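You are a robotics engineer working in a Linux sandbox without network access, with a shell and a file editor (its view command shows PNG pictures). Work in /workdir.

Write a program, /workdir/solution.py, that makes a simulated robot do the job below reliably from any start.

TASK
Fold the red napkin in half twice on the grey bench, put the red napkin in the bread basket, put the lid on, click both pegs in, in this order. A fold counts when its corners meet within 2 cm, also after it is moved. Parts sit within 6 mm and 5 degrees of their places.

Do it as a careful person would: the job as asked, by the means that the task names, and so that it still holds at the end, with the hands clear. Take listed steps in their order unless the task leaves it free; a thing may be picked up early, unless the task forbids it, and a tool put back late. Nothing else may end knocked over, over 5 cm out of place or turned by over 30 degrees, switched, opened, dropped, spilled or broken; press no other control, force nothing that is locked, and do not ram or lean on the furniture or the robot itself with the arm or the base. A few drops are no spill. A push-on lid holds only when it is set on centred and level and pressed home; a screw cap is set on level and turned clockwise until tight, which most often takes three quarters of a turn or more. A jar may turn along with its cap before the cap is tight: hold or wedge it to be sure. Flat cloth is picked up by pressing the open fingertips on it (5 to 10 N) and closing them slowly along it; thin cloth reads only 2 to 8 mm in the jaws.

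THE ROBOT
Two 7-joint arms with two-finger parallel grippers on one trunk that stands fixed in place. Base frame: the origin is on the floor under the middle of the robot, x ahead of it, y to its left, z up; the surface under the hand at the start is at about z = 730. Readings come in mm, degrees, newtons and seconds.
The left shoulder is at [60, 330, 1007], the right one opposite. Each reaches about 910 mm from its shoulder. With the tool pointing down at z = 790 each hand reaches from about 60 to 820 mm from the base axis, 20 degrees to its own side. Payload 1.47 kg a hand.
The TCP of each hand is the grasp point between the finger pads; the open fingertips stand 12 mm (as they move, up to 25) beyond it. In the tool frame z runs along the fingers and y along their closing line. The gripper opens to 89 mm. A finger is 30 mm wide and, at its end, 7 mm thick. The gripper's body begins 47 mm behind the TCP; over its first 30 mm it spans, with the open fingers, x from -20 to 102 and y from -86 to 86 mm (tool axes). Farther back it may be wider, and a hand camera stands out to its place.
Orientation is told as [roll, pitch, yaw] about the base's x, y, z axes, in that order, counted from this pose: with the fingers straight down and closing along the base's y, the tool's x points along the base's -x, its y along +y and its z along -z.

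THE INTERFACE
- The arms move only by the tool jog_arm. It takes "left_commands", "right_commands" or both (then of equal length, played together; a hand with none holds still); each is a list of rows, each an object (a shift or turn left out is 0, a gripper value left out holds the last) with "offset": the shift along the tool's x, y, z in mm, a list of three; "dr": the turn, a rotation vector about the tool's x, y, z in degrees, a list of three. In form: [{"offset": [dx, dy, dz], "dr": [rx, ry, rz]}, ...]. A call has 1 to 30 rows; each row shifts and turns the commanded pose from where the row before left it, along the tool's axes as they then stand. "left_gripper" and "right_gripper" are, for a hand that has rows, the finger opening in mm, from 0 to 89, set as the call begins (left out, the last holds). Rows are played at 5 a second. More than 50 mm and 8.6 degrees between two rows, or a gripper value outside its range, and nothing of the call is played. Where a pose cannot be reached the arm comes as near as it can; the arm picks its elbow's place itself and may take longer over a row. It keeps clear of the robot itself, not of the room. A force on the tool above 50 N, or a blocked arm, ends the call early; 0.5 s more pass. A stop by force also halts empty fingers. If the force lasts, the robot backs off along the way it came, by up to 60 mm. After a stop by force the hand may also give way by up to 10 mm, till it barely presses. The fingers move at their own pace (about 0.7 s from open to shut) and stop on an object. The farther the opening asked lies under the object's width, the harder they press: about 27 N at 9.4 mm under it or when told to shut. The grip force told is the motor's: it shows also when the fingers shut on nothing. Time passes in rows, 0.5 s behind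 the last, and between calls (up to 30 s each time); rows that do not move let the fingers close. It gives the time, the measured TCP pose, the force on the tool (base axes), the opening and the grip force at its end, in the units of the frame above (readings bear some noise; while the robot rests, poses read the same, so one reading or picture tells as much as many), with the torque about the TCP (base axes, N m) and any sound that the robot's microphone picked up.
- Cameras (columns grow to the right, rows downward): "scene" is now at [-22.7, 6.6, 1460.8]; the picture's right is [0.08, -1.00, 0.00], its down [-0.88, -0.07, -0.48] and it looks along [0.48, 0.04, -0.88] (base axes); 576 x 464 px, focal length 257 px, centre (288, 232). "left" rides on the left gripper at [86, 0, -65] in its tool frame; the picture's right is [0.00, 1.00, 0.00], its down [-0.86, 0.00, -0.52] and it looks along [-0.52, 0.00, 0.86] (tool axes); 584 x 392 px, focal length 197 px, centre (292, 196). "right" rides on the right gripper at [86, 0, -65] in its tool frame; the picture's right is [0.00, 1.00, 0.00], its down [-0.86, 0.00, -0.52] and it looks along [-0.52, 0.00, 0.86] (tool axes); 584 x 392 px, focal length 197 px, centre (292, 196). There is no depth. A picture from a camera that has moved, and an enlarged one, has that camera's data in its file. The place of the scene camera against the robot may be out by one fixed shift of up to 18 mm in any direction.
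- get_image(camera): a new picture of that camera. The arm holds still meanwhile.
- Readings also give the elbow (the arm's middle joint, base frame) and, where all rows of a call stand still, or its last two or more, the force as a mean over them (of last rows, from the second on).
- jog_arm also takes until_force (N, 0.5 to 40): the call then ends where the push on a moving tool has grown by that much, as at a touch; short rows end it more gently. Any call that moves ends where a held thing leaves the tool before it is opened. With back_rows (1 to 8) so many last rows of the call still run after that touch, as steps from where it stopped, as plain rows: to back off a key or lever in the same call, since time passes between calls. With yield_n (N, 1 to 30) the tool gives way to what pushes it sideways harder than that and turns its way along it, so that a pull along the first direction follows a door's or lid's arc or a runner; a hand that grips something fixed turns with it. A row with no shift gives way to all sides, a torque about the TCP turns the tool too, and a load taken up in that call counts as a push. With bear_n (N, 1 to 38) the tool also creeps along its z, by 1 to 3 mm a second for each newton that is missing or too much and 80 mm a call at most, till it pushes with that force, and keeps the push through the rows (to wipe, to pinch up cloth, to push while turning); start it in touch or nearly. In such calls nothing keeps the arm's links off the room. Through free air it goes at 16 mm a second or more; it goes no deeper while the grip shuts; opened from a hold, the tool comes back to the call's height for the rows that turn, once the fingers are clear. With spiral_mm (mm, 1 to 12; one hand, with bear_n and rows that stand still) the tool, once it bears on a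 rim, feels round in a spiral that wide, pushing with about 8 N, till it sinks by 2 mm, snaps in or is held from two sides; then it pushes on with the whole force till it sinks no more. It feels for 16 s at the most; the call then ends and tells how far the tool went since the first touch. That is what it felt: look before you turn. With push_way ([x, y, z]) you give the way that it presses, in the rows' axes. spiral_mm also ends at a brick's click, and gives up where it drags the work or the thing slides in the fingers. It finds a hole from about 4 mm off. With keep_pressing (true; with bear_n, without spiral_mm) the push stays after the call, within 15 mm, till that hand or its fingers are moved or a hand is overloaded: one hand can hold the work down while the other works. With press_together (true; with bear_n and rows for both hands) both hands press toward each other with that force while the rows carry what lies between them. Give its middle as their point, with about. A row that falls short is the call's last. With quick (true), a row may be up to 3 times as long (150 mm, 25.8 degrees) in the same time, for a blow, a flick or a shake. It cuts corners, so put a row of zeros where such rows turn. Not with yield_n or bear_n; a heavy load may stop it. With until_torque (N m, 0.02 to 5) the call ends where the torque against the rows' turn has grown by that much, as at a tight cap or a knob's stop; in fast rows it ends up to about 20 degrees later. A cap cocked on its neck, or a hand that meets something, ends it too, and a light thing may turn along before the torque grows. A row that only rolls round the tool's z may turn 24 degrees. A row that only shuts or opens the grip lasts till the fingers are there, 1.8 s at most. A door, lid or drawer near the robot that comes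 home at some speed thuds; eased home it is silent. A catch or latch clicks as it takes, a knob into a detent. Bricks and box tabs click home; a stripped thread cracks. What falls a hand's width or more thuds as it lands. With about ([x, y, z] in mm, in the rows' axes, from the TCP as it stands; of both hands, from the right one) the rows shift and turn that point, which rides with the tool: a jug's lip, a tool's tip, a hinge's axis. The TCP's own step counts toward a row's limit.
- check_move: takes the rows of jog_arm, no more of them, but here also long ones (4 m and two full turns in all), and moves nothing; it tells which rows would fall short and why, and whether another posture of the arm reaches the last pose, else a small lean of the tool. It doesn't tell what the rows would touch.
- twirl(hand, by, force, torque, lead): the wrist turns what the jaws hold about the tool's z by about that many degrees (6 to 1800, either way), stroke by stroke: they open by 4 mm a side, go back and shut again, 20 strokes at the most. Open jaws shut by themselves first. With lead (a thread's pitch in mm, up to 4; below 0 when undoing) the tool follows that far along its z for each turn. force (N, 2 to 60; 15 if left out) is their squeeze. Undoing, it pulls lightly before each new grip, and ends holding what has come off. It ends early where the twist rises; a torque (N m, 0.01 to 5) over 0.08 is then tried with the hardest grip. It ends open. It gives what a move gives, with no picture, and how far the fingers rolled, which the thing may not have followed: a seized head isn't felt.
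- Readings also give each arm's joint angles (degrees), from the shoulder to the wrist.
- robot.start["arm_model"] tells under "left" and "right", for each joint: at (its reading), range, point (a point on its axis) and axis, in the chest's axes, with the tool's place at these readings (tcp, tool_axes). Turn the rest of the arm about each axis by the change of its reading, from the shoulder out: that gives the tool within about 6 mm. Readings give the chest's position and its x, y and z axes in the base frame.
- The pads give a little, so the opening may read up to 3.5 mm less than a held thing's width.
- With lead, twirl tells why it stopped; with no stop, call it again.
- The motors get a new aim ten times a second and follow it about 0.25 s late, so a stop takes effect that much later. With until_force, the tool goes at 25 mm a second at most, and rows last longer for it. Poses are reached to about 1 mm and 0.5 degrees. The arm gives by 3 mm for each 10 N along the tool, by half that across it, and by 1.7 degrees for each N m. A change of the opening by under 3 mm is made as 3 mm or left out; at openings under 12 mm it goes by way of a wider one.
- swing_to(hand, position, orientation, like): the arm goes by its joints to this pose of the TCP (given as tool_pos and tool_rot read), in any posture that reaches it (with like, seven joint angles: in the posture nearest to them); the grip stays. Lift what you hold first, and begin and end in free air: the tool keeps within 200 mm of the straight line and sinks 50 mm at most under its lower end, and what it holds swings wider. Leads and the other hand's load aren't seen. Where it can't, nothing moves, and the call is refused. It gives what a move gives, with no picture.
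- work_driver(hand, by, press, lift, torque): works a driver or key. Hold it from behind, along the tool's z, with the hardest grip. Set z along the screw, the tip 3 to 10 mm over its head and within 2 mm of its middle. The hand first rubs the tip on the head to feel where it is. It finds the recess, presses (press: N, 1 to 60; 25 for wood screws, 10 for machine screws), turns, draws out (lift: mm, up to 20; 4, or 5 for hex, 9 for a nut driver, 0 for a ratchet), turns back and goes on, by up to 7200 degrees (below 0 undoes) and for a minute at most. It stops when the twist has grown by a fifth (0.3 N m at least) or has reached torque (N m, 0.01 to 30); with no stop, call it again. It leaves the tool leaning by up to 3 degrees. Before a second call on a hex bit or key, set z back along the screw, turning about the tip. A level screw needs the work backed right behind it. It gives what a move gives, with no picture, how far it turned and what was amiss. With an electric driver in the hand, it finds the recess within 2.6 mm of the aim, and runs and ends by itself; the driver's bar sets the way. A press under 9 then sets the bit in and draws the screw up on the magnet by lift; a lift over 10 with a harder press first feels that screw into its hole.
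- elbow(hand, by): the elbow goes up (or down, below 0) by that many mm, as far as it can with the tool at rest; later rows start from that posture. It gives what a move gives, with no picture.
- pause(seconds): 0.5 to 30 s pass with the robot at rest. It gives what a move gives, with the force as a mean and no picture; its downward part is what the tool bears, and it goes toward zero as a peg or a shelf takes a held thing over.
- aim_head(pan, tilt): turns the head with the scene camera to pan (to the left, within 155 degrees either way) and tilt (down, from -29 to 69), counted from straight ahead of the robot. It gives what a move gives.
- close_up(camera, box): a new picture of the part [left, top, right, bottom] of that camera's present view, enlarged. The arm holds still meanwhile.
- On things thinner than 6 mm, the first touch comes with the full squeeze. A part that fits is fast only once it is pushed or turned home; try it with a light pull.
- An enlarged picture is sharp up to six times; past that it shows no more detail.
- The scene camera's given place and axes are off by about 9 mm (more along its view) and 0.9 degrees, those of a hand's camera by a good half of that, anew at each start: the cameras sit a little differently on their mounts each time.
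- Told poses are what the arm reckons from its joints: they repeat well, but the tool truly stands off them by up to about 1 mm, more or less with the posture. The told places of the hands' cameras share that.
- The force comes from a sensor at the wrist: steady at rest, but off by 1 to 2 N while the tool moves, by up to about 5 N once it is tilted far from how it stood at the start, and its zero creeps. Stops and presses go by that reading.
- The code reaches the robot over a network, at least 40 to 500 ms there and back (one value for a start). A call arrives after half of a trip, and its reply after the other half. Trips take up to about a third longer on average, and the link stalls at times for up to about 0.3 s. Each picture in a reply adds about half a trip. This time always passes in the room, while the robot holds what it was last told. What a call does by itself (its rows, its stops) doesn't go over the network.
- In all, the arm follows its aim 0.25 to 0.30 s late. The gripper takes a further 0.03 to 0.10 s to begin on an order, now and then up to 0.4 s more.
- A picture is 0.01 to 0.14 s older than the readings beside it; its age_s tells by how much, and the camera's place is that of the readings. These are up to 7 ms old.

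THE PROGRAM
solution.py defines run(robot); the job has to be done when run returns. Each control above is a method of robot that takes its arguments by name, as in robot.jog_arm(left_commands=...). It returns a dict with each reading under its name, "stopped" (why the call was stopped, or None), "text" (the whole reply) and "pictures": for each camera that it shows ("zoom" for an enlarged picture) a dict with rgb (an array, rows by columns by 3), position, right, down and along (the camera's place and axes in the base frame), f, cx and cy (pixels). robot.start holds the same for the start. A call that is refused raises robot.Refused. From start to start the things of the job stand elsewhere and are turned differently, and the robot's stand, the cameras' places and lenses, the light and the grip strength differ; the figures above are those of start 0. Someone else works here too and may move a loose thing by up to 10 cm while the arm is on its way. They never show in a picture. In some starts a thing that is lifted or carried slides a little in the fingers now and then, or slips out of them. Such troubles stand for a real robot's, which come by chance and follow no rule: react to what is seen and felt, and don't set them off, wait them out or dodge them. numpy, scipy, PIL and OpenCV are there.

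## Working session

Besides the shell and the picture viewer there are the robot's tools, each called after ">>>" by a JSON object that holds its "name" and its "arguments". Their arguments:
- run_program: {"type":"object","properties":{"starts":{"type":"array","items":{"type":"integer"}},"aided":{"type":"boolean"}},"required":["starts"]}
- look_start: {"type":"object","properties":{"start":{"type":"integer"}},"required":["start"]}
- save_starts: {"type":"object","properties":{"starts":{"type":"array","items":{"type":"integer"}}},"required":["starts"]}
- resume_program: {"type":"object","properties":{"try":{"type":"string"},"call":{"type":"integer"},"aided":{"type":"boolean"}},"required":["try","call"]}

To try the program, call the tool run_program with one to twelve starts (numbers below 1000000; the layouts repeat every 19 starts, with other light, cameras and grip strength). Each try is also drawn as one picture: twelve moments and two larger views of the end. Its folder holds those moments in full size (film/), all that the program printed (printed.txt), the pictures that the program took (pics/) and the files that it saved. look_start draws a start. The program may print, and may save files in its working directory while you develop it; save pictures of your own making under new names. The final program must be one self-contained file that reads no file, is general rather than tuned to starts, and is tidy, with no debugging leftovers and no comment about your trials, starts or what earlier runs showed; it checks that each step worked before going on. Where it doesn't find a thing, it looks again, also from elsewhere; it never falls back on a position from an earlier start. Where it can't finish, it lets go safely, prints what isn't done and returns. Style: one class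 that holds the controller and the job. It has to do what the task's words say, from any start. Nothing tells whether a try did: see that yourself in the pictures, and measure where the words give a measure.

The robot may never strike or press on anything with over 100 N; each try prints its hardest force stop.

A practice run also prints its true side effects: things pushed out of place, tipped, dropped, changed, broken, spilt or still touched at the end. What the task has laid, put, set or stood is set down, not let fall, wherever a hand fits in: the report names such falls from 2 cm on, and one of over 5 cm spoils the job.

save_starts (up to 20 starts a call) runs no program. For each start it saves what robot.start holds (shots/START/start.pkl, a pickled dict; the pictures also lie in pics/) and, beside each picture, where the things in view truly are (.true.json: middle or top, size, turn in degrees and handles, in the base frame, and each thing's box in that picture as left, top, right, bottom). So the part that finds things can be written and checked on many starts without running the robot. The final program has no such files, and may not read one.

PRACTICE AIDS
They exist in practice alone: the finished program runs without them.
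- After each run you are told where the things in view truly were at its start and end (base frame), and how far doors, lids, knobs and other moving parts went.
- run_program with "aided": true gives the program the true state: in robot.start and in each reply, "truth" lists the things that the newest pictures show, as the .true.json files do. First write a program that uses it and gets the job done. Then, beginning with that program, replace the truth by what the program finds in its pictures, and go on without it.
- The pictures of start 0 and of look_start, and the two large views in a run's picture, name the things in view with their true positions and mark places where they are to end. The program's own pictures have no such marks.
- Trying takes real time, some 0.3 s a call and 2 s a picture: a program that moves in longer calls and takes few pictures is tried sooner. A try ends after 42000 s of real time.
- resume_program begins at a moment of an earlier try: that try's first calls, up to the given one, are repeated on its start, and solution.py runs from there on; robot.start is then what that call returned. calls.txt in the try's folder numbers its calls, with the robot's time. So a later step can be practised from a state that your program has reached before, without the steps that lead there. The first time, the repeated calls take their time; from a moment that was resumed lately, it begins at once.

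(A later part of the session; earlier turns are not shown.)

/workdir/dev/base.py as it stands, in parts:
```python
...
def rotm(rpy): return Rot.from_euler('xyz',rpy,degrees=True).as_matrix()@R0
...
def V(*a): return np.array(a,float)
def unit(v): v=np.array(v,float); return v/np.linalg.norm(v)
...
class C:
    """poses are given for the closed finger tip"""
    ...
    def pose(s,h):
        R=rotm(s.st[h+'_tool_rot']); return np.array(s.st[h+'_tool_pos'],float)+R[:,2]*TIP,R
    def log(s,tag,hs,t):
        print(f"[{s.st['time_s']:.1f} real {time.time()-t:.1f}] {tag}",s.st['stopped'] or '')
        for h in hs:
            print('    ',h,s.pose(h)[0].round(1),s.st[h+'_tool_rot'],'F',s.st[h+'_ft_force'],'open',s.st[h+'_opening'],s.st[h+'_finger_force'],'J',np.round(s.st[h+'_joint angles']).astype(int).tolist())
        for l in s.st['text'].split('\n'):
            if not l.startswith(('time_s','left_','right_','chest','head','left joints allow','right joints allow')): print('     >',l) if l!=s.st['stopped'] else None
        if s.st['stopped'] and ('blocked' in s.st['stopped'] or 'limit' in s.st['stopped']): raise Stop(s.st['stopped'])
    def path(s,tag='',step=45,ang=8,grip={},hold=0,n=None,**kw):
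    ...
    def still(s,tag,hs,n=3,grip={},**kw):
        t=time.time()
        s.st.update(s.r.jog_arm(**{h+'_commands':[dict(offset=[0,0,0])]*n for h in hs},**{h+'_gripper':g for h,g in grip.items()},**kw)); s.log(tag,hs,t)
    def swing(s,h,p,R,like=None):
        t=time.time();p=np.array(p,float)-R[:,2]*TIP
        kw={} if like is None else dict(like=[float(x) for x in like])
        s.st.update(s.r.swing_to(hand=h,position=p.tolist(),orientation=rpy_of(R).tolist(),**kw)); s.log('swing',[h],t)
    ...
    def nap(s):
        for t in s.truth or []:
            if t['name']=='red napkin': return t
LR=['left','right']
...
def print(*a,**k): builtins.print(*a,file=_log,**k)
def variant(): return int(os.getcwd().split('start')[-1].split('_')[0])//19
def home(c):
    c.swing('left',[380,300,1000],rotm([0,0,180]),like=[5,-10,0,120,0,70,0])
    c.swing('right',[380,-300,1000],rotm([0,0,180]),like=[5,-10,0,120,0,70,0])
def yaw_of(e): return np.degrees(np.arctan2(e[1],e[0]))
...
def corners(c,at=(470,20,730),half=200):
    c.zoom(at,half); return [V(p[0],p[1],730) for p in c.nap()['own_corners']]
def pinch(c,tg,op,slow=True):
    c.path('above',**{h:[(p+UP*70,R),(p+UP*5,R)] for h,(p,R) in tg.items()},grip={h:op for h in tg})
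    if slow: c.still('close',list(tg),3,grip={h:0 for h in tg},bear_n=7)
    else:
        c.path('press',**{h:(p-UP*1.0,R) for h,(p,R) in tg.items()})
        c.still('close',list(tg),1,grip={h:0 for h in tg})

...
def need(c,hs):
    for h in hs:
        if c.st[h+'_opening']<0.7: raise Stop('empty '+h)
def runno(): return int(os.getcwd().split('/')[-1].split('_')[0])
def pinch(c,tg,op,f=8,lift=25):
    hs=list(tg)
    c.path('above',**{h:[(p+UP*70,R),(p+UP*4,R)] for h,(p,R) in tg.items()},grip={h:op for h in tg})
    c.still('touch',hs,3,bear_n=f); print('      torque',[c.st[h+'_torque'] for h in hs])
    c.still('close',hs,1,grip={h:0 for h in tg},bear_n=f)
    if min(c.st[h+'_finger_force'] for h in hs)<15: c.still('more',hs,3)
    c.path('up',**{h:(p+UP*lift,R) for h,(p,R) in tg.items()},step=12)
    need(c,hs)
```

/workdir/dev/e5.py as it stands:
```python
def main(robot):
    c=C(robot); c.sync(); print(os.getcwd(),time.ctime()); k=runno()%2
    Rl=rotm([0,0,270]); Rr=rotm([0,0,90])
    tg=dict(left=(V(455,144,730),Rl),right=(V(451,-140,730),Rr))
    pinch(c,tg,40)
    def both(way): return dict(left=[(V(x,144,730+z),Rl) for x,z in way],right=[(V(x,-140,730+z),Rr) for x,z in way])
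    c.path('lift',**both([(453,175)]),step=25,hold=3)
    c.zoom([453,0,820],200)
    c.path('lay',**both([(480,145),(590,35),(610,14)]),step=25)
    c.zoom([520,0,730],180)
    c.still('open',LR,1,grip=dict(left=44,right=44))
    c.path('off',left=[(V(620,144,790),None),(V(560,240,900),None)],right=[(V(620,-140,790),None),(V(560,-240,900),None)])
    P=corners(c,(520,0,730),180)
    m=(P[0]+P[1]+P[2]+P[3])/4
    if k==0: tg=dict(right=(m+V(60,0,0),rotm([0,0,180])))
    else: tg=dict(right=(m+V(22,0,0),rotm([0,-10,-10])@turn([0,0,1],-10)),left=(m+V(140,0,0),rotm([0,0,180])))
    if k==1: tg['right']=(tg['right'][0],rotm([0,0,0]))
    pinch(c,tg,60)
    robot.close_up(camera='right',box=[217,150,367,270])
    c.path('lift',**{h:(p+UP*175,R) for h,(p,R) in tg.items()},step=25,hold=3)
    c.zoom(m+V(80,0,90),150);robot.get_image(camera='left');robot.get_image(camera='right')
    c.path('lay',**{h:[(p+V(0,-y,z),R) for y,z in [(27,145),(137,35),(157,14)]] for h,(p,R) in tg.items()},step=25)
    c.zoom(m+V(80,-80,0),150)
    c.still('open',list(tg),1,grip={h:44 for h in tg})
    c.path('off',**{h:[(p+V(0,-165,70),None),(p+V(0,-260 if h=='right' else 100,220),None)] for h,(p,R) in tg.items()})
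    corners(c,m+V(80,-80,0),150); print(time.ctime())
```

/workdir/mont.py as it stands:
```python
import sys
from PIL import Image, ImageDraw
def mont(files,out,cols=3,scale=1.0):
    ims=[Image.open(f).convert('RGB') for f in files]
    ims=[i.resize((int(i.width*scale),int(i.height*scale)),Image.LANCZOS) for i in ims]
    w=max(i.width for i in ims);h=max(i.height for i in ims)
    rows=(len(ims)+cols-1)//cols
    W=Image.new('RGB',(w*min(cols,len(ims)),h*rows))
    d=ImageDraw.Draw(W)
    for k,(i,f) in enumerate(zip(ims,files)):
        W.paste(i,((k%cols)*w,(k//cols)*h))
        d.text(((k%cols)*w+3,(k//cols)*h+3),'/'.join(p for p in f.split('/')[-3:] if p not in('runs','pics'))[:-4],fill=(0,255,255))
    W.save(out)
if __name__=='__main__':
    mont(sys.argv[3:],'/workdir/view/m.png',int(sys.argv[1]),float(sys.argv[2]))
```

View /workdir/view/m.png

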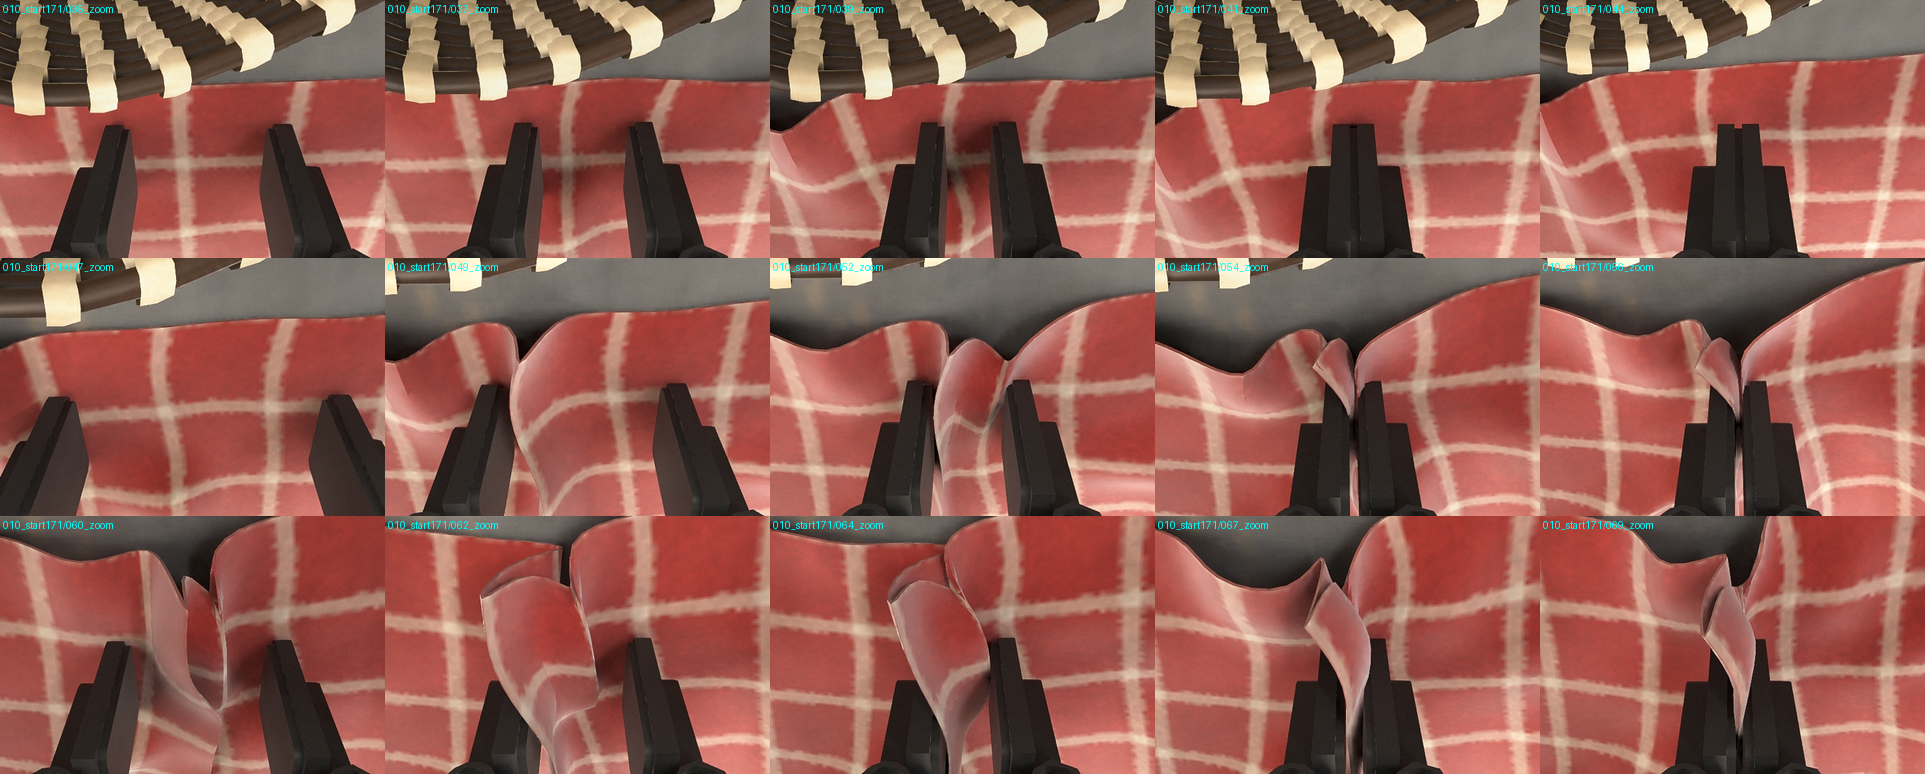

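```bash
cd /workdir && python3 - << 'EOF'
s=open('dev/base.py').read()
s=s.replace("[(p+UP*70,R),(p+UP*4,R)]","[(p+UP*70,R),(p+UP*(4-max(0,op-40)**2/200),R)]")
open('dev/base.py','w').write(s)
s=open('dev/e5.py').read()
s=s.replace("pinch(c,tg,40)","pinch(c,tg,70)").replace("pinch(c,tg,60)","pinch(c,tg,75)").replace("k=runno()%2","k=1")
open('dev/e5.py','w').write(s)
EOF
cat > sl.sh << 'EOF'
#!/bin/bash
cut -c1-130 $1/log.txt | sed 's/ J \[.*//; s/\] \[[^]]*\] F/] F/; s/ real [0-9.]*//' | tr -s ' ' | paste -s -d' ' | sed 's/ \(\[[0-9.]*\] [a-z]\)/\n\1/g'
EOF
chmod +x sl.sh; cat dev/base.py dev/e5.py > solution.py
```

```text
(no output)
```

>>> {"name": "resume_program", "arguments": {"try": "005_start171", "call": 24, "aided": true}}

```text
start 171: the program ran to its end; ended at 89 s after 28 calls; force stops 0; side effects: none; picture: runs/011_start171/film.png
truly, at the start (base frame, mm): red napkin middle [426.0, 38.0, 750.0], its own corners [[520.0, 85.0, 731.0], [451.0, -18.0, 731.0], [446.0, -89.0, 735.0], [336.0, 157.0, 731.0]], 30% lying open; grey bench top [475.0, 40.0, 730.0], turned -90.0 degrees; bread basket top [450.0, -345.0, 734.0], turned -55.0 degrees; bread basket middle [450.0, -345.0, 757.0], turned -55.0 degrees; woven basket lid middle [383.0, 411.0, 757.0], turned -104.0 degrees; red lid peg middle [394.0, 187.0, 740.0], turned 7.0 degrees; red lid peg middle [235.0, 171.0, 740.0], turned -21.0 degrees
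truly, at the end (base frame, mm): red napkin middle [565.0, -114.0, 734.0], its own corners [[491.0, 2.0, 731.0], [507.0, -59.0, 730.0], [498.0, -66.0, 731.0], [482.0, -33.0, 732.0]], 31% lying open; grey bench top [475.0, 40.0, 730.0], turned -90.0 degrees; bread basket top [450.0, -345.0, 734.0], turned -55.0 degrees; bread basket middle [450.0, -345.0, 757.0], turned -55.0 degrees; woven basket lid middle [383.0, 411.0, 757.0], turned -104.0 degrees; red lid peg middle [392.0, 203.0, 741.0], turned 97.0 degrees; red lid peg middle [234.0, 169.0, 741.0], turned -110.0 degrees
```

```bash
cd /workdir; d=$(ls -d runs/* | tail -1); ./sl.sh $d | grep -E "close|more| up|NAP|stop"; python3 mont.py 5 0.66 $(ls $d/pics/*.png)
```

```text
[51.6] close   left [457. 142.5 731.1] F [-0.6, 0.0, 9.1] open 2.4 5.8  right [ 454.4 -139. 729.9] F [-1.5, -0.4, 8.9] open 2.7 13.0
[52.9] more   left [457. 142.5 731.1] F [-0.3, -0.1, 9.5] open 2.4 5.1  right [ 454.4 -139. 729.9] F [-1.0, -0.5, 8.5] open 2.7 13.4
[54.2] up   left [452.5 145.3 750.2] F [0.1, 0.0, -0.3] open 2.4 5.2  right [ 448.6 -140.8 750.4] F [-0.1, 0.0, -0.1] open 2.4 12.8
[56.8] lift   left [453.9 144.1 905.1] F [0.1, 0.1, -0.5] open 2.4 5.1  right [ 452.8 -139.8 905.3] F [0.1, -0.5, 0.0] open 2.4 12.9  NAP [[454.0, 172.0, 749.0], [449.0, -165.0, 767.0], [416.0, -178.0, 797.0], [453.0, 153.0, 757.0]] 0.12 928.0
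[60.1] lay   left [610.4 143.3 744.4] F [0.2, 0.0, 0.2] open 2.4 5.2  right [ 610.8 -140.7 744. ] F [-0.3, -0.5, 0.1] open 2.4 12.9  NAP [[468.0, 170.0, 731.0], [485.0, -167.0, 731.0], [496.0, -184.0, 731.0], [465.0, 152.0, 731.0]] 0.46 767.0
[64.3] off   left [561.1 241.4 898.8] F [0.5, 0.2, -0.1] open 43.2 0.1  right [ 561.1 -239.8 900.8] F [-0.2, 0.4, -0.3] open 44.4 0.1  NAP [[468.0, 170.0, 731.0], [485.0, -167.0, 731.0], [494.0, -184.0, 731.0], [465.0, 152.0, 731.0]] 0.5 751.0
[77.2] close   right [502.1 -8.9 731.4] F [1.1, -2.1, 7.7] open 2.7 27.8  left [618.5 -9.8 731.8] F [-0.8, 0.8, 8.9] open 3.9 6.1
[78.5] more   right [502.1 -8.9 731.4] F [0.9, -2.0, 7.9] open 2.7 28.5  left [618.5 -9.8 731.8] F [-1.0, 0.7, 8.9] open 3.9 4.6
[80.3] up   left [616. -6.7 750.3] F [-1.3, 0.2, -0.1] open 3.3 3.3  right [497.8 -5.2 750.5] F [1.6, -0.4, 0.3] open 2.7 27.6
[83.2] lift   left [617.1 -6.9 905.3] F [0.0, 0.2, -0.3] open 3.3 3.5  right [500. -7.5 905.3] F [0.1, -0.2, -0.3] open 2.7 28.5  NAP [[490.0, 3.0, 732.0], [507.0, -18.0, 768.0], [501.0, -16.0, 774.0], [472.0, 5.0, 778.0]] 0.07 938.0
[86.2] lay   left [ 617.9 -117.7 790.1] F [-1.4, 0.1, -0.5] open 3.3 3.3  right [ 499.7 -128.6 780.2] F [1.4, -0.2, 0.8] open 2.7 28.1  > left hand out of reach, approached as far as the arm can: row 8 (row 8: the arm would meet the other arm; short by 14.0 mm   NAP [[492.0, 1.0, 731.0], [507.0, -59.0, 730.0], [498.0, -66.0, 731.0], [483.0, -30.0, 734.0]] 0.21 815.0
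[88.7] off   left [ 616.9 -127.3 792.2] F [0.0, 0.1, -0.2] open 43.2 0.0  right [ 499.7 -150.8 790.3] F [0.2, -0.1, 0.2] open 43.5 0.1  > left hand out of reach, approached as far as the arm can: row 1 (row 1: the arm is stretched; short by 18.0 mm and 0.0 degr  NAP [[491.0, 2.0, 731.0], [507.0, -59.0, 730.0], [498.0, -66.0, 731.0], [482.0, -33.0, 732.0]] 0.31 761.0 Mon Dec 28 18:22:26 2026
```

View /workdir/view/m.png

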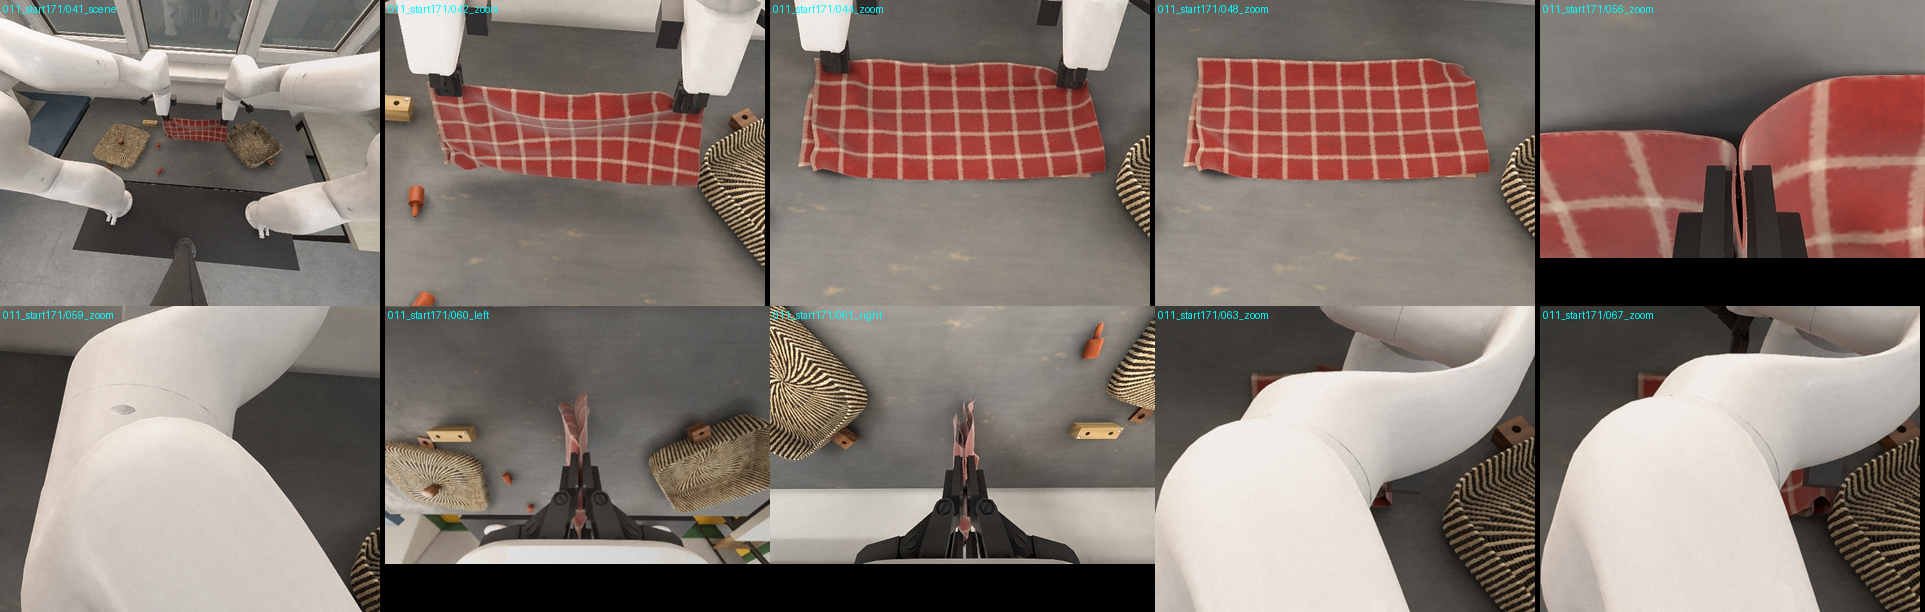

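```bash
cd /workdir; d=runs/011_start171/pics; python3 mont.py 3 1.1 $d/042_zoom.png $d/048_zoom.png $d/056_zoom.png; python3 - << 'EOF'
from PIL import Image
a=Image.open('/workdir/view/m.png');W=Image.new('RGB',(a.width,a.height+500));W.paste(a,(0,0))
for i,f in enumerate(['060_left','061_right']):
    W.paste(Image.open(f'/workdir/runs/011_start171/pics/{f}.png').crop((232,120,352,245)).resize((480,500),Image.LANCZOS),(i*500,a.height))
W.save('/workdir/view/m.png')
EOF
```

```text
(no output)
```

View /workdir/view/m.png

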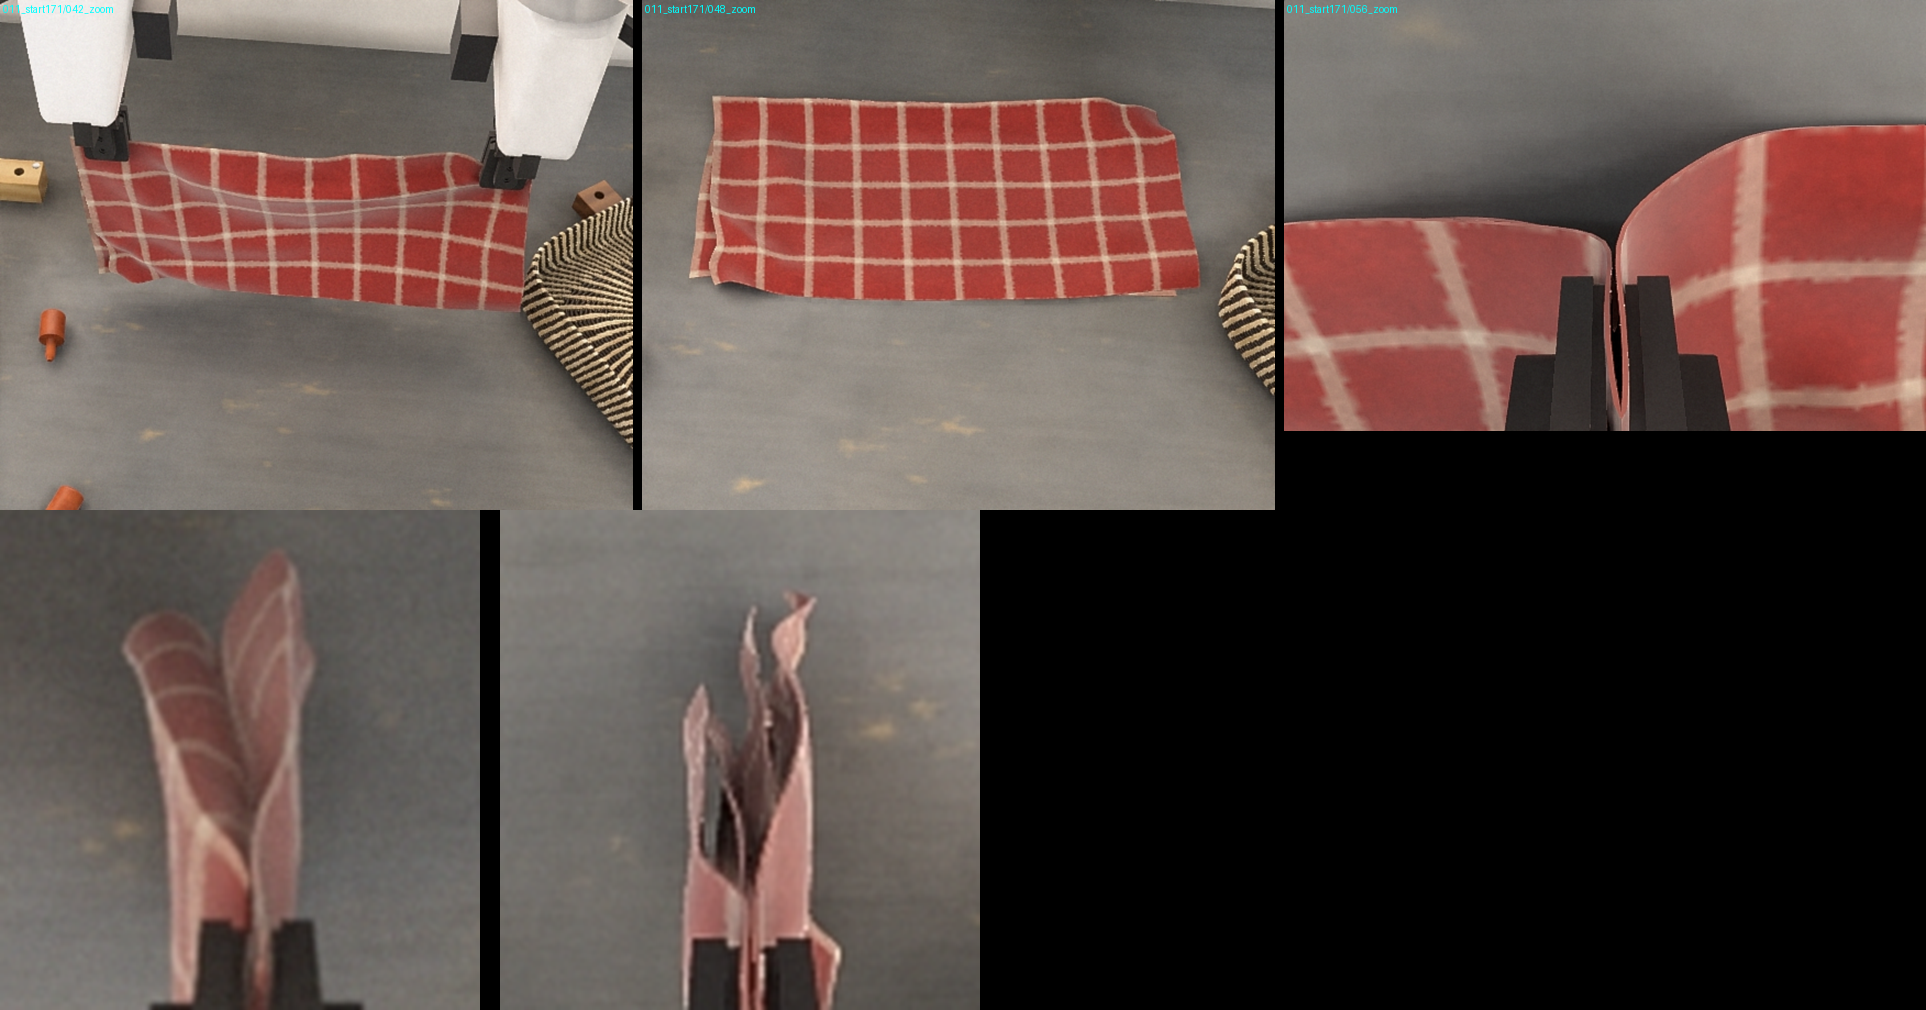

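```bash
cd /workdir && cat >> dev/base.py << 'EOF'
def tipdrop(op): return 55*(1-np.sqrt(1-((op/2-8.5)/55)**2))
def pinch(c,tg,op,f=8,lift=25,steps=None,pre=80):
    hs=list(tg)
    c.path('above',**{h:[(p+UP*pre,R),(p+UP*(4-tipdrop(op)),R)] for h,(p,R) in tg.items()},grip={h:op for h in tg})
    c.still('touch',hs,2,bear_n=f)
    for g in (steps or []): c.still('close',hs,1,grip={h:g for h in tg},bear_n=f)
    c.still('close',hs,1,grip={h:0 for h in tg},bear_n=f)
    if lift: c.path('up',**{h:(p+UP*lift,R) for h,(p,R) in tg.items()},step=12)
    return [c.st[h+'_opening'] for h in hs]
def hand_R(h,e):
    return rotm([0,0,yaw_of(e)])
def P3(c): return np.array(c.nap()['own_corners'])
def report(c,tag,at=(470,0,730),half=200):
    P=corners(c,at,half); Q=P3(c); d=lambda a,b:int(np.linalg.norm(Q[a]-Q[b]))
    print('RES',tag,'sides',d(0,1),d(1,2),d(2,3),d(3,0),'diag',d(0,2),d(1,3),'z',(Q[:,2]-730).astype(int).tolist(),'open',c.nap()['lies_open'],'top',c.nap()['top_z']-730)
    return P
EOF
cat > dev/e7.py << 'EOF'
def main(robot):
    c=C(robot); k=variant(); print('variant',k,time.ctime())
    ins=20; L=330; yc=5
    home(c)
    Rl=rotm([0,0,270]); Rr=rotm([0,0,90]); w=L/2-ins-2
    def spot(cn,e1,e2,op): return cn+e1*ins+e2*(op/2+10), rotm([0,0,yaw_of(e1)])
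    def both(way): return dict(left=[(V(x,yc+w,730+z),Rl) for x,z in way],right=[(V(x,yc-w,730+z),Rr) for x,z in way])
    def lay(x1,d,op,mode):
        Lh=L-op-10
        x0=x1-d*(Lh+30)
        c.path('lift',**{h:[(c.pose(h)[0]+UP*60,None)]+both([(x0,Lh+30)])[h] for h in LR},hold=2); need(c,LR)
        if mode==0:
            c.path('lay',**both([(x1-d*20,22),(x1,3)]),step=35)
            c.path('open',**both([(x1+d*(op/2+10),1)]),n=4,grip=dict(left=op,right=op),bear_n=3)
        elif mode==1:
            c.path('lay',**both([(x1-d*20,30),(x1,22)]),step=35)
            c.path('open',**both([(x1+d*(op/2),18)]),n=3,grip=dict(left=op+10,right=op+10))
        else:
            c.path('lay',**both([(x1-d*20,22),(x1,8)]),step=35)
            c.path('open',**both([(x1+d*(op/2),6)]),n=3,grip=dict(left=op+10,right=op+10))
            c.path('sweep',**both([(x1+d*(op/2+45),2)]),n=3,bear_n=2)
        c.path('up',left=[(c.pose('left')[0]+UP*60,None),(V(x1,yc+w+100,900),None)],right=[(c.pose('right')[0]+UP*60,None),(V(x1,yc-w-100,900),None)])
    op=50
    print('RES pinch1',pinch(c,dict(left=spot(V(336,157,730),unit([-.8,-.6,0]),unit([.6,-.8,0]),op),right=spot(V(446,-89,730),unit([-.97,.22,0]),unit([.22,.97,0]),op)),op)); need(c,LR)
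    lay(340,-1,op,k%3)
    P=report(c,'pass1')
    for op in [[30,40,50,60][k//3],70]:
        e=unit(P[1]-P[0]); n=np.cross(e,UP)
        o=pinch(c,dict(left=spot(P[0],e,n,op),right=spot(P[1],-e,n,op)),op); print('RES pinch2',op,o)
        if min(o)>0.7: break
        c.path('back',**{h:(c.pose(h)[0]-UP*18,None) for h in LR}); c.still('open',LR,1,grip=dict(left=60,right=60)); P=corners(c)
    lay(560,1,op,k%3)
    P=report(c,'pass2')
    # fold 1: crease along x
    far=(P[0]+P[1])/2; near=(P[2]+P[3])/2; e=unit(near-far); n=np.cross(e,UP)
    op=[65,80][k%2]
    tg=dict(left=(far+e*20,rotm([0,0,yaw_of(e)])),right=(near-e*20,rotm([0,0,yaw_of(-e)])))
    c.path('pre',right=(V(400,-250,900),rotm([0,0,45])),left=(V(600,200,900),rotm([0,0,200])))
    c.swing('right',V(330,-120,900),tg['right'][1],like=[45,-10,0,140,0,40,-135])
    print('RES pinch3',op,pinch(c,tg,op)); need(c,LR)
    def way(pts): return {h:[(p+n*s+UP*z,R) for s,z in pts] for h,(p,R) in tg.items()}
    c.path('lift',**way([(-30,100),(-75,160)]),step=25,hold=3)
    robot.close_up(camera='right',box=[217,110,367,250]);robot.close_up(camera='left',box=[217,110,367,250])
    c.path('lay',**way([(-50,135),(55,35),(70,14)]),step=25)
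    c.still('open',LR,1,grip=dict(left=44,right=44))
    c.path('off',left=[(way([(80,70)])['left'][0]),(V(560,260,920),rotm([0,0,270]))],right=[way([(80,70)])['right'][0],(V(400,-260,920),rotm([0,0,-90]))])
    P=report(c,'fold1')
    print(time.ctime())
    # two layer pinch near the loose edge, closing along x
    m=sum(P)/4; op,f,steps=[(89,8,None),(89,3,None),(89,16,None),(70,8,[58,46,34,22]),(89,8,[75,60,45,30,15]),(89,25,None)][k//2]
    h='right'; p=m+n*22; R=rotm([0,0,yaw_of(n)])
    c.path('pre',right=(V(420,-200,900),rotm([0,0,-180])))
    c.swing('right',V(420,-150,900),R,like=[30,-10,0,130,0,40,120])
    print('RES pinch4',op,f,steps,pinch(c,dict(right=(p,R)),op,f,lift=0,steps=steps))
    robot.close_up(camera='right',box=[192,150,392,290]); report(c,'pinched')
    c.path('up',right=(p+UP*60,R),step=20)
    robot.close_up(camera='right',box=[192,150,392,290]); report(c,'lifted'); print('RES',c.st['right_opening'],P3(c)-P3(c).mean(0).round())
EOF
cat dev/base.py dev/e7.py > solution.py
```

```text
(no output)
```

>>> {"name": "run_program", "arguments": {"starts": [0,19,38,57,76,95,114,133,152,171,190,209], "aided": true}}

```text
start 0: the program ran to its end; ended at 54 s after 24 calls; force stops 0; side effects: bread napkin is still touched; picture: runs/012_start0/film.png
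truly, at the start (base frame, mm): red napkin middle [426.0, 38.0, 750.0], its own corners [[520.0, 85.0, 731.0], [451.0, -18.0, 731.0], [446.0, -89.0, 735.0], [336.0, 157.0, 731.0]], 30% lying open; grey bench top [475.0, 40.0, 730.0], turned -90.0 degrees; bread basket top [450.0, -345.0, 734.0], turned -55.0 degrees; bread basket middle [450.0, -345.0, 757.0], turned -55.0 degrees; woven basket lid middle [383.0, 411.0, 757.0], turned -104.0 degrees; red lid peg middle [394.0, 187.0, 740.0], turned 7.0 degrees; red lid peg middle [235.0, 171.0, 740.0], turned -21.0 degrees
truly, at the end (base frame, mm): red napkin middle [400.0, 8.0, 789.0], its own corners [[488.0, 62.0, 740.0], [382.0, -128.0, 922.0], [381.0, -151.0, 731.0], [319.0, 181.0, 733.0]], 31% lying open; grey bench top [475.0, 40.0, 730.0], turned -90.0 degrees; bread basket top [450.0, -345.0, 734.0], turned -55.0 degrees; bread basket middle [450.0, -345.0, 757.0], turned -55.0 degrees; woven basket lid middle [383.0, 411.0, 757.0], turned -104.0 degrees; red lid peg middle [394.0, 187.0, 740.0], turned 7.0 degrees; red lid peg middle [235.0, 171.0, 740.0], turned -21.0 degrees
ERR empty left

start 19: the program ran to its end; ended at 62 s after 24 calls; force stops 0; side effects: bread napkin is still touched; picture: runs/012_start19/film.png
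truly, at the start (base frame, mm): red napkin middle [426.0, 38.0, 750.0], its own corners [[520.0, 85.0, 731.0], [451.0, -18.0, 731.0], [446.0, -89.0, 735.0], [336.0, 157.0, 731.0]], 30% lying open; grey bench top [475.0, 40.0, 730.0], turned -90.0 degrees; bread basket top [450.0, -345.0, 734.0], turned -55.0 degrees; bread basket middle [450.0, -345.0, 757.0], turned -55.0 degrees; woven basket lid middle [383.0, 411.0, 757.0], turned -104.0 degrees; red lid peg middle [394.0, 187.0, 740.0], turned 7.0 degrees; red lid peg middle [235.0, 171.0, 740.0], turned -21.0 degrees
truly, at the end (base frame, mm): red napkin middle [279.0, -92.0, 831.0], its own corners [[326.0, -120.0, 731.0], [281.0, -158.0, 991.0], [298.0, -120.0, 754.0], [308.0, 35.0, 732.0]], 16% lying open; grey bench top [475.0, 40.0, 730.0], turned -90.0 degrees; bread basket top [450.0, -345.0, 734.0], turned -55.0 degrees; bread basket middle [450.0, -345.0, 757.0], turned -55.0 degrees; woven basket lid middle [383.0, 411.0, 757.0], turned -104.0 degrees; red lid peg middle [394.0, 187.0, 740.0], turned 7.0 degrees; red lid peg middle [235.0, 171.0, 740.0], turned -21.0 degrees
ERR empty left

start 38: the program ran to its end; ended at 52 s after 25 calls; force stops 0; side effects: bread napkin is still touched; picture: runs/012_start38/film.png
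truly, at the start (base frame, mm): red napkin middle [426.0, 38.0, 750.0], its own corners [[520.0, 85.0, 731.0], [451.0, -18.0, 731.0], [446.0, -89.0, 735.0], [336.0, 157.0, 731.0]], 30% lying open; grey bench top [475.0, 40.0, 730.0], turned -90.0 degrees; bread basket top [450.0, -345.0, 734.0], turned -55.0 degrees; bread basket middle [450.0, -345.0, 757.0], turned -55.0 degrees; woven basket lid middle [383.0, 411.0, 757.0], turned -104.0 degrees; red lid peg middle [394.0, 187.0, 740.0], turned 7.0 degrees; red lid peg middle [235.0, 171.0, 740.0], turned -21.0 degrees
truly, at the end (base frame, mm): red napkin middle [282.0, 146.0, 911.0], its own corners [[259.0, 194.0, 867.0], [262.0, 96.0, 826.0], [322.0, 133.0, 765.0], [270.0, 221.0, 792.0]], 13% lying open; grey bench top [475.0, 40.0, 730.0], turned -90.0 degrees; bread basket top [450.0, -345.0, 734.0], turned -55.0 degrees; bread basket middle [450.0, -345.0, 757.0], turned -55.0 degrees; woven basket lid middle [383.0, 411.0, 757.0], turned -104.0 degrees; red lid peg middle [394.0, 187.0, 740.0], turned 7.0 degrees; red lid peg middle [216.0, 180.0, 740.0], turned -129.0 degrees
truly, parts that move: second right window handle turns from 0 (shut) to 90 (open) degrees: 0 at the start, 0 to 0 on the way, 0 at the end; second left window handle turns from 0 (shut) to 90 (open) degrees: 0 at the start, 0 to 0 on the way, 0 at the end
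ERR empty right

start 57: the program ran to its end; ended at 42 s after 17 calls; force stops 0; side effects: bread napkin is still touched; picture: runs/012_start57/film.png
truly, at the start (base frame, mm): red napkin middle [426.0, 38.0, 750.0], its own corners [[520.0, 85.0, 731.0], [451.0, -18.0, 731.0], [446.0, -89.0, 735.0], [336.0, 157.0, 731.0]], 30% lying open; grey bench top [475.0, 40.0, 730.0], turned -90.0 degrees; bread basket top [450.0, -345.0, 734.0], turned -55.0 degrees; bread basket middle [450.0, -345.0, 757.0], turned -55.0 degrees; woven basket lid middle [383.0, 411.0, 757.0], turned -104.0 degrees; red lid peg middle [394.0, 187.0, 740.0], turned 7.0 degrees; red lid peg middle [235.0, 171.0, 740.0], turned -21.0 degrees
truly, at the end (base frame, mm): red napkin middle [374.0, 84.0, 820.0], its own corners [[437.0, 170.0, 835.0], [404.0, 53.0, 800.0], [443.0, -68.0, 731.0], [295.0, 142.0, 731.0]], 24% lying open; grey bench top [475.0, 40.0, 730.0], turned -90.0 degrees; bread basket top [450.0, -345.0, 734.0], turned -55.0 degrees; bread basket middle [450.0, -345.0, 757.0], turned -55.0 degrees; woven basket lid middle [383.0, 411.0, 757.0], turned -104.0 degrees; red lid peg middle [394.0, 187.0, 740.0], turned 7.0 degrees; red lid peg middle [235.0, 171.0, 740.0], turned -21.0 degrees
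ERR empty right

start 76: the program ran to its end; ended at 40 s after 17 calls; force stops 0; side effects: bread napkin is still touched; picture: runs/012_start76/film.png
truly, at the start (base frame, mm): red napkin middle [426.0, 38.0, 750.0], its own corners [[520.0, 85.0, 731.0], [451.0, -18.0, 731.0], [446.0, -89.0, 735.0], [336.0, 157.0, 731.0]], 30% lying open; grey bench top [475.0, 40.0, 730.0], turned -90.0 degrees; bread basket top [450.0, -345.0, 734.0], turned -55.0 degrees; bread basket middle [450.0, -345.0, 757.0], turned -55.0 degrees; woven basket lid middle [383.0, 411.0, 757.0], turned -104.0 degrees; red lid peg middle [394.0, 187.0, 740.0], turned 7.0 degrees; red lid peg middle [235.0, 171.0, 740.0], turned -21.0 degrees
truly, at the end (base frame, mm): red napkin middle [307.0, 128.0, 875.0], its own corners [[343.0, 166.0, 841.0], [308.0, 63.0, 828.0], [333.0, 71.0, 731.0], [296.0, 211.0, 743.0]], 13% lying open; grey bench top [475.0, 40.0, 730.0], turned -90.0 degrees; bread basket top [450.0, -345.0, 734.0], turned -55.0 degrees; bread basket middle [450.0, -345.0, 757.0], turned -55.0 degrees; woven basket lid middle [383.0, 411.0, 757.0], turned -104.0 degrees; red lid peg middle [394.0, 187.0, 740.0], turned 7.0 degrees; red lid peg middle [235.0, 171.0, 740.0], turned -21.0 degrees
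ERR empty right

start 95: the program ran to its end; ended at 123 s after 53 calls; force stops 0; side effects: bread napkin is still touched; picture: runs/012_start95/film.png
truly, at the start (base frame, mm): red napkin middle [426.0, 38.0, 750.0], its own corners [[520.0, 84.0, 731.0], [451.0, -18.0, 731.0], [446.0, -89.0, 735.0], [336.0, 157.0, 731.0]], 30% lying open; grey bench top [475.0, 40.0, 730.0], turned -90.0 degrees; bread basket top [450.0, -345.0, 734.0], turned -55.0 degrees; bread basket middle [450.0, -345.0, 757.0], turned -55.0 degrees; woven basket lid middle [383.0, 411.0, 757.0], turned -104.0 degrees; red lid peg middle [394.0, 186.0, 740.0], turned 7.0 degrees; red lid peg middle [235.0, 171.0, 740.0], turned -21.0 degrees
truly, at the end (base frame, mm): red napkin middle [466.0, 25.0, 758.0], its own corners [[413.0, -24.0, 809.0], [488.0, -76.0, 733.0], [413.0, -17.0, 790.0], [400.0, -10.0, 730.0]], 24% lying open; grey bench top [475.0, 40.0, 730.0], turned -90.0 degrees; bread basket top [450.0, -345.0, 734.0], turned -55.0 degrees; bread basket middle [450.0, -345.0, 757.0], turned -55.0 degrees; woven basket lid middle [383.0, 411.0, 757.0], turned -104.0 degrees; red lid peg middle [424.0, 183.0, 741.0], turned -36.0 degrees; red lid peg middle [218.0, 182.0, 741.0], turned -133.0 degrees

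start 114: the program ran to its end; ended at 42 s after 17 calls; force stops 0; side effects: bread napkin is still touched; picture: runs/012_start114/film.png
truly, at the start (base frame, mm): red napkin middle [426.0, 38.0, 750.0], its own corners [[520.0, 85.0, 731.0], [451.0, -18.0, 731.0], [446.0, -89.0, 735.0], [336.0, 157.0, 731.0]], 30% lying open; grey bench top [475.0, 40.0, 730.0], turned -90.0 degrees; bread basket top [450.0, -345.0, 734.0], turned -55.0 degrees; bread basket middle [450.0, -345.0, 757.0], turned -55.0 degrees; woven basket lid middle [383.0, 411.0, 757.0], turned -104.0 degrees; red lid peg middle [394.0, 187.0, 740.0], turned 7.0 degrees; red lid peg middle [235.0, 171.0, 740.0], turned -21.0 degrees; second right window handle middle [829.0, -285.0, 1347.0], turned to 0.0 degrees (shut 0.0, open 90.0)
truly, at the end (base frame, mm): red napkin middle [263.0, 140.0, 914.0], its own corners [[271.0, 174.0, 854.0], [226.0, 96.0, 861.0], [267.0, 50.0, 762.0], [294.0, 194.0, 789.0]], 15% lying open; grey bench top [475.0, 40.0, 730.0], turned -90.0 degrees; bread basket top [450.0, -345.0, 734.0], turned -55.0 degrees; bread basket middle [450.0, -345.0, 757.0], turned -55.0 degrees; woven basket lid middle [383.0, 411.0, 757.0], turned -104.0 degrees; red lid peg middle [394.0, 187.0, 740.0], turned 7.0 degrees; red lid peg middle [235.0, 171.0, 740.0], turned -21.0 degrees
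truly, parts that move: second right window handle turns from 0 (shut) to 90 (open) degrees: 0 at the start, 0 to 0 on the way, 0 at the end; second left window handle turns from 0 (shut) to 90 (open) degrees: 0 at the start, 0 to 0 on the way, 0 at the end
ERR empty right

start 133: the program ran to its end; ended at 47 s after 19 calls; force stops 0; side effects: bread napkin is still touched; picture: runs/012_start133/film.png
truly, at the start (base frame, mm): red napkin middle [426.0, 38.0, 750.0], its own corners [[520.0, 85.0, 731.0], [451.0, -18.0, 731.0], [446.0, -89.0, 735.0], [336.0, 157.0, 731.0]], 30% lying open; grey bench top [475.0, 40.0, 730.0], turned -90.0 degrees; bread basket top [450.0, -345.0, 734.0], turned -55.0 degrees; bread basket middle [450.0, -345.0, 757.0], turned -55.0 degrees; woven basket lid middle [383.0, 411.0, 757.0], turned -104.0 degrees; red lid peg middle [394.0, 187.0, 740.0], turned 7.0 degrees; red lid peg middle [235.0, 171.0, 740.0], turned -21.0 degrees
truly, at the end (base frame, mm): red napkin middle [334.0, -99.0, 779.0], its own corners [[341.0, -34.0, 731.0], [365.0, -167.0, 909.0], [256.0, -170.0, 731.0], [361.0, -49.0, 752.0]], 19% lying open; grey bench top [475.0, 40.0, 730.0], turned -90.0 degrees; bread basket top [450.0, -345.0, 734.0], turned -55.0 degrees; bread basket middle [450.0, -345.0, 757.0], turned -55.0 degrees; woven basket lid middle [383.0, 411.0, 757.0], turned -104.0 degrees; red lid peg middle [394.0, 187.0, 740.0], turned 7.0 degrees; red lid peg middle [215.0, 117.0, 741.0], turned 70.0 degrees
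truly, parts that move: second right window handle turns from 0 (shut) to 90 (open) degrees: 0 at the start, 0 to 0 on the way, 0 at the end; second left window handle turns from 0 (shut) to 90 (open) degrees: 0 at the start, 0 to 0 on the way, 0 at the end
ERR row 1 steps farther than a row can; nothing moved

start 152: the program ran to its end; ended at 58 s after 25 calls; force stops 0; side effects: bread napkin is still touched; picture: runs/012_start152/film.png
truly, at the start (base frame, mm): red napkin middle [426.0, 38.0, 750.0], its own corners [[520.0, 85.0, 731.0], [451.0, -18.0, 731.0], [446.0, -89.0, 735.0], [336.0, 157.0, 731.0]], 30% lying open; grey bench top [475.0, 40.0, 730.0], turned -90.0 degrees; bread basket top [450.0, -345.0, 734.0], turned -55.0 degrees; bread basket middle [450.0, -345.0, 757.0], turned -55.0 degrees; woven basket lid middle [383.0, 411.0, 757.0], turned -104.0 degrees; red lid peg middle [394.0, 187.0, 740.0], turned 7.0 degrees; red lid peg middle [235.0, 171.0, 740.0], turned -21.0 degrees
truly, at the end (base frame, mm): red napkin middle [277.0, 149.0, 925.0], its own corners [[309.0, 166.0, 866.0], [231.0, 116.0, 862.0], [310.0, 103.0, 786.0], [243.0, 199.0, 800.0]], 12% lying open; grey bench top [475.0, 40.0, 730.0], turned -90.0 degrees; bread basket top [450.0, -345.0, 734.0], turned -55.0 degrees; bread basket middle [450.0, -345.0, 757.0], turned -55.0 degrees; woven basket lid middle [383.0, 411.0, 757.0], turned -104.0 degrees; red lid peg middle [394.0, 187.0, 740.0], turned 7.0 degrees; red lid peg middle [216.0, 179.0, 741.0], turned -127.0 degrees
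ERR empty right

start 171: the program ran to its end; ended at 105 s after 49 calls; force stops 0; side effects: bread napkin is still touched; picture: runs/012_start171/film.png
truly, at the start (base frame, mm): red napkin middle [426.0, 38.0, 750.0], its own corners [[520.0, 85.0, 731.0], [451.0, -18.0, 731.0], [446.0, -89.0, 735.0], [336.0, 157.0, 731.0]], 30% lying open; grey bench top [475.0, 40.0, 730.0], turned -90.0 degrees; bread basket top [450.0, -345.0, 734.0], turned -55.0 degrees; bread basket middle [450.0, -345.0, 757.0], turned -55.0 degrees; woven basket lid middle [383.0, 411.0, 757.0], turned -104.0 degrees; red lid peg middle [394.0, 187.0, 740.0], turned 7.0 degrees; red lid peg middle [235.0, 171.0, 740.0], turned -21.0 degrees
truly, at the end (base frame, mm): red napkin middle [522.0, 133.0, 764.0], its own corners [[600.0, 77.0, 744.0], [571.0, 86.0, 731.0], [435.0, 27.0, 731.0], [508.0, 112.0, 746.0]], 25% lying open; grey bench top [475.0, 40.0, 730.0], turned -90.0 degrees; bread basket top [450.0, -345.0, 734.0], turned -55.0 degrees; bread basket middle [450.0, -345.0, 757.0], turned -55.0 degrees; woven basket lid middle [383.0, 411.0, 757.0], turned -104.0 degrees; red lid peg middle [470.0, 3.0, 741.0], turned 114.0 degrees; red lid peg middle [235.0, 171.0, 740.0], turned -21.0 degrees

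start 190: the program ran to its end; ended at 99 s after 44 calls; force stops 0; side effects: bread napkin is still touched; picture: runs/012_start190/film.png
truly, at the start (base frame, mm): red napkin middle [426.0, 38.0, 750.0], its own corners [[520.0, 85.0, 731.0], [451.0, -18.0, 731.0], [446.0, -89.0, 735.0], [336.0, 157.0, 731.0]], 30% lying open; grey bench top [475.0, 40.0, 730.0], turned -90.0 degrees; bread basket top [450.0, -345.0, 734.0], turned -55.0 degrees; bread basket middle [450.0, -345.0, 757.0], turned -55.0 degrees; woven basket lid middle [383.0, 411.0, 757.0], turned -104.0 degrees; red lid peg middle [394.0, 187.0, 740.0], turned 7.0 degrees; red lid peg middle [235.0, 171.0, 740.0], turned -21.0 degrees
truly, at the end (base frame, mm): red napkin middle [436.0, 16.0, 741.0], its own corners [[537.0, -37.0, 738.0], [536.0, -72.0, 732.0], [326.0, -97.0, 738.0], [360.0, 4.0, 733.0]], 33% lying open; grey bench top [475.0, 40.0, 730.0], turned -90.0 degrees; bread basket top [450.0, -345.0, 734.0], turned -55.0 degrees; bread basket middle [450.0, -345.0, 757.0], turned -55.0 degrees; woven basket lid middle [383.0, 411.0, 757.0], turned -104.0 degrees; red lid peg middle [394.0, 187.0, 740.0], turned 7.0 degrees; red lid peg middle [235.0, 171.0, 740.0], turned -21.0 degrees
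truly, parts that move: second right window handle turns from 0 (shut) to 90 (open) degrees: 0 at the start, 0 to 0 on the way, 0 at the end; second left window handle turns from 0 (shut) to 90 (open) degrees: 0 at the start, 0 to 0 on the way, 0 at the end

start 209: the program ran to its end; ended at 44 s after 18 calls; force stops 0; side effects: bread napkin is still touched; picture: runs/012_start209/film.png
truly, at the start (base frame, mm): red napkin middle [426.0, 38.0, 750.0], its own corners [[520.0, 85.0, 731.0], [451.0, -18.0, 731.0], [446.0, -89.0, 735.0], [336.0, 157.0, 731.0]], 30% lying open; grey bench top [475.0, 40.0, 730.0], turned -90.0 degrees; bread basket top [450.0, -345.0, 734.0], turned -55.0 degrees; bread basket middle [450.0, -345.0, 757.0], turned -55.0 degrees; woven basket lid middle [383.0, 411.0, 757.0], turned -104.0 degrees; red lid peg middle [394.0, 187.0, 740.0], turned 7.0 degrees; red lid peg middle [235.0, 171.0, 740.0], turned -21.0 degrees
truly, at the end (base frame, mm): red napkin middle [281.0, 142.0, 891.0], its own corners [[285.0, 182.0, 834.0], [266.0, 77.0, 821.0], [232.0, 148.0, 746.0], [293.0, 228.0, 768.0]], 13% lying open; grey bench top [475.0, 40.0, 730.0], turned -90.0 degrees; bread basket top [450.0, -345.0, 734.0], turned -55.0 degrees; bread basket middle [450.0, -345.0, 757.0], turned -55.0 degrees; woven basket lid middle [383.0, 411.0, 757.0], turned -104.0 degrees; red lid peg middle [394.0, 187.0, 740.0], turned 7.0 degrees; red lid peg middle [215.0, 178.0, 740.0], turned -126.0 degrees
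ERR empty right
```

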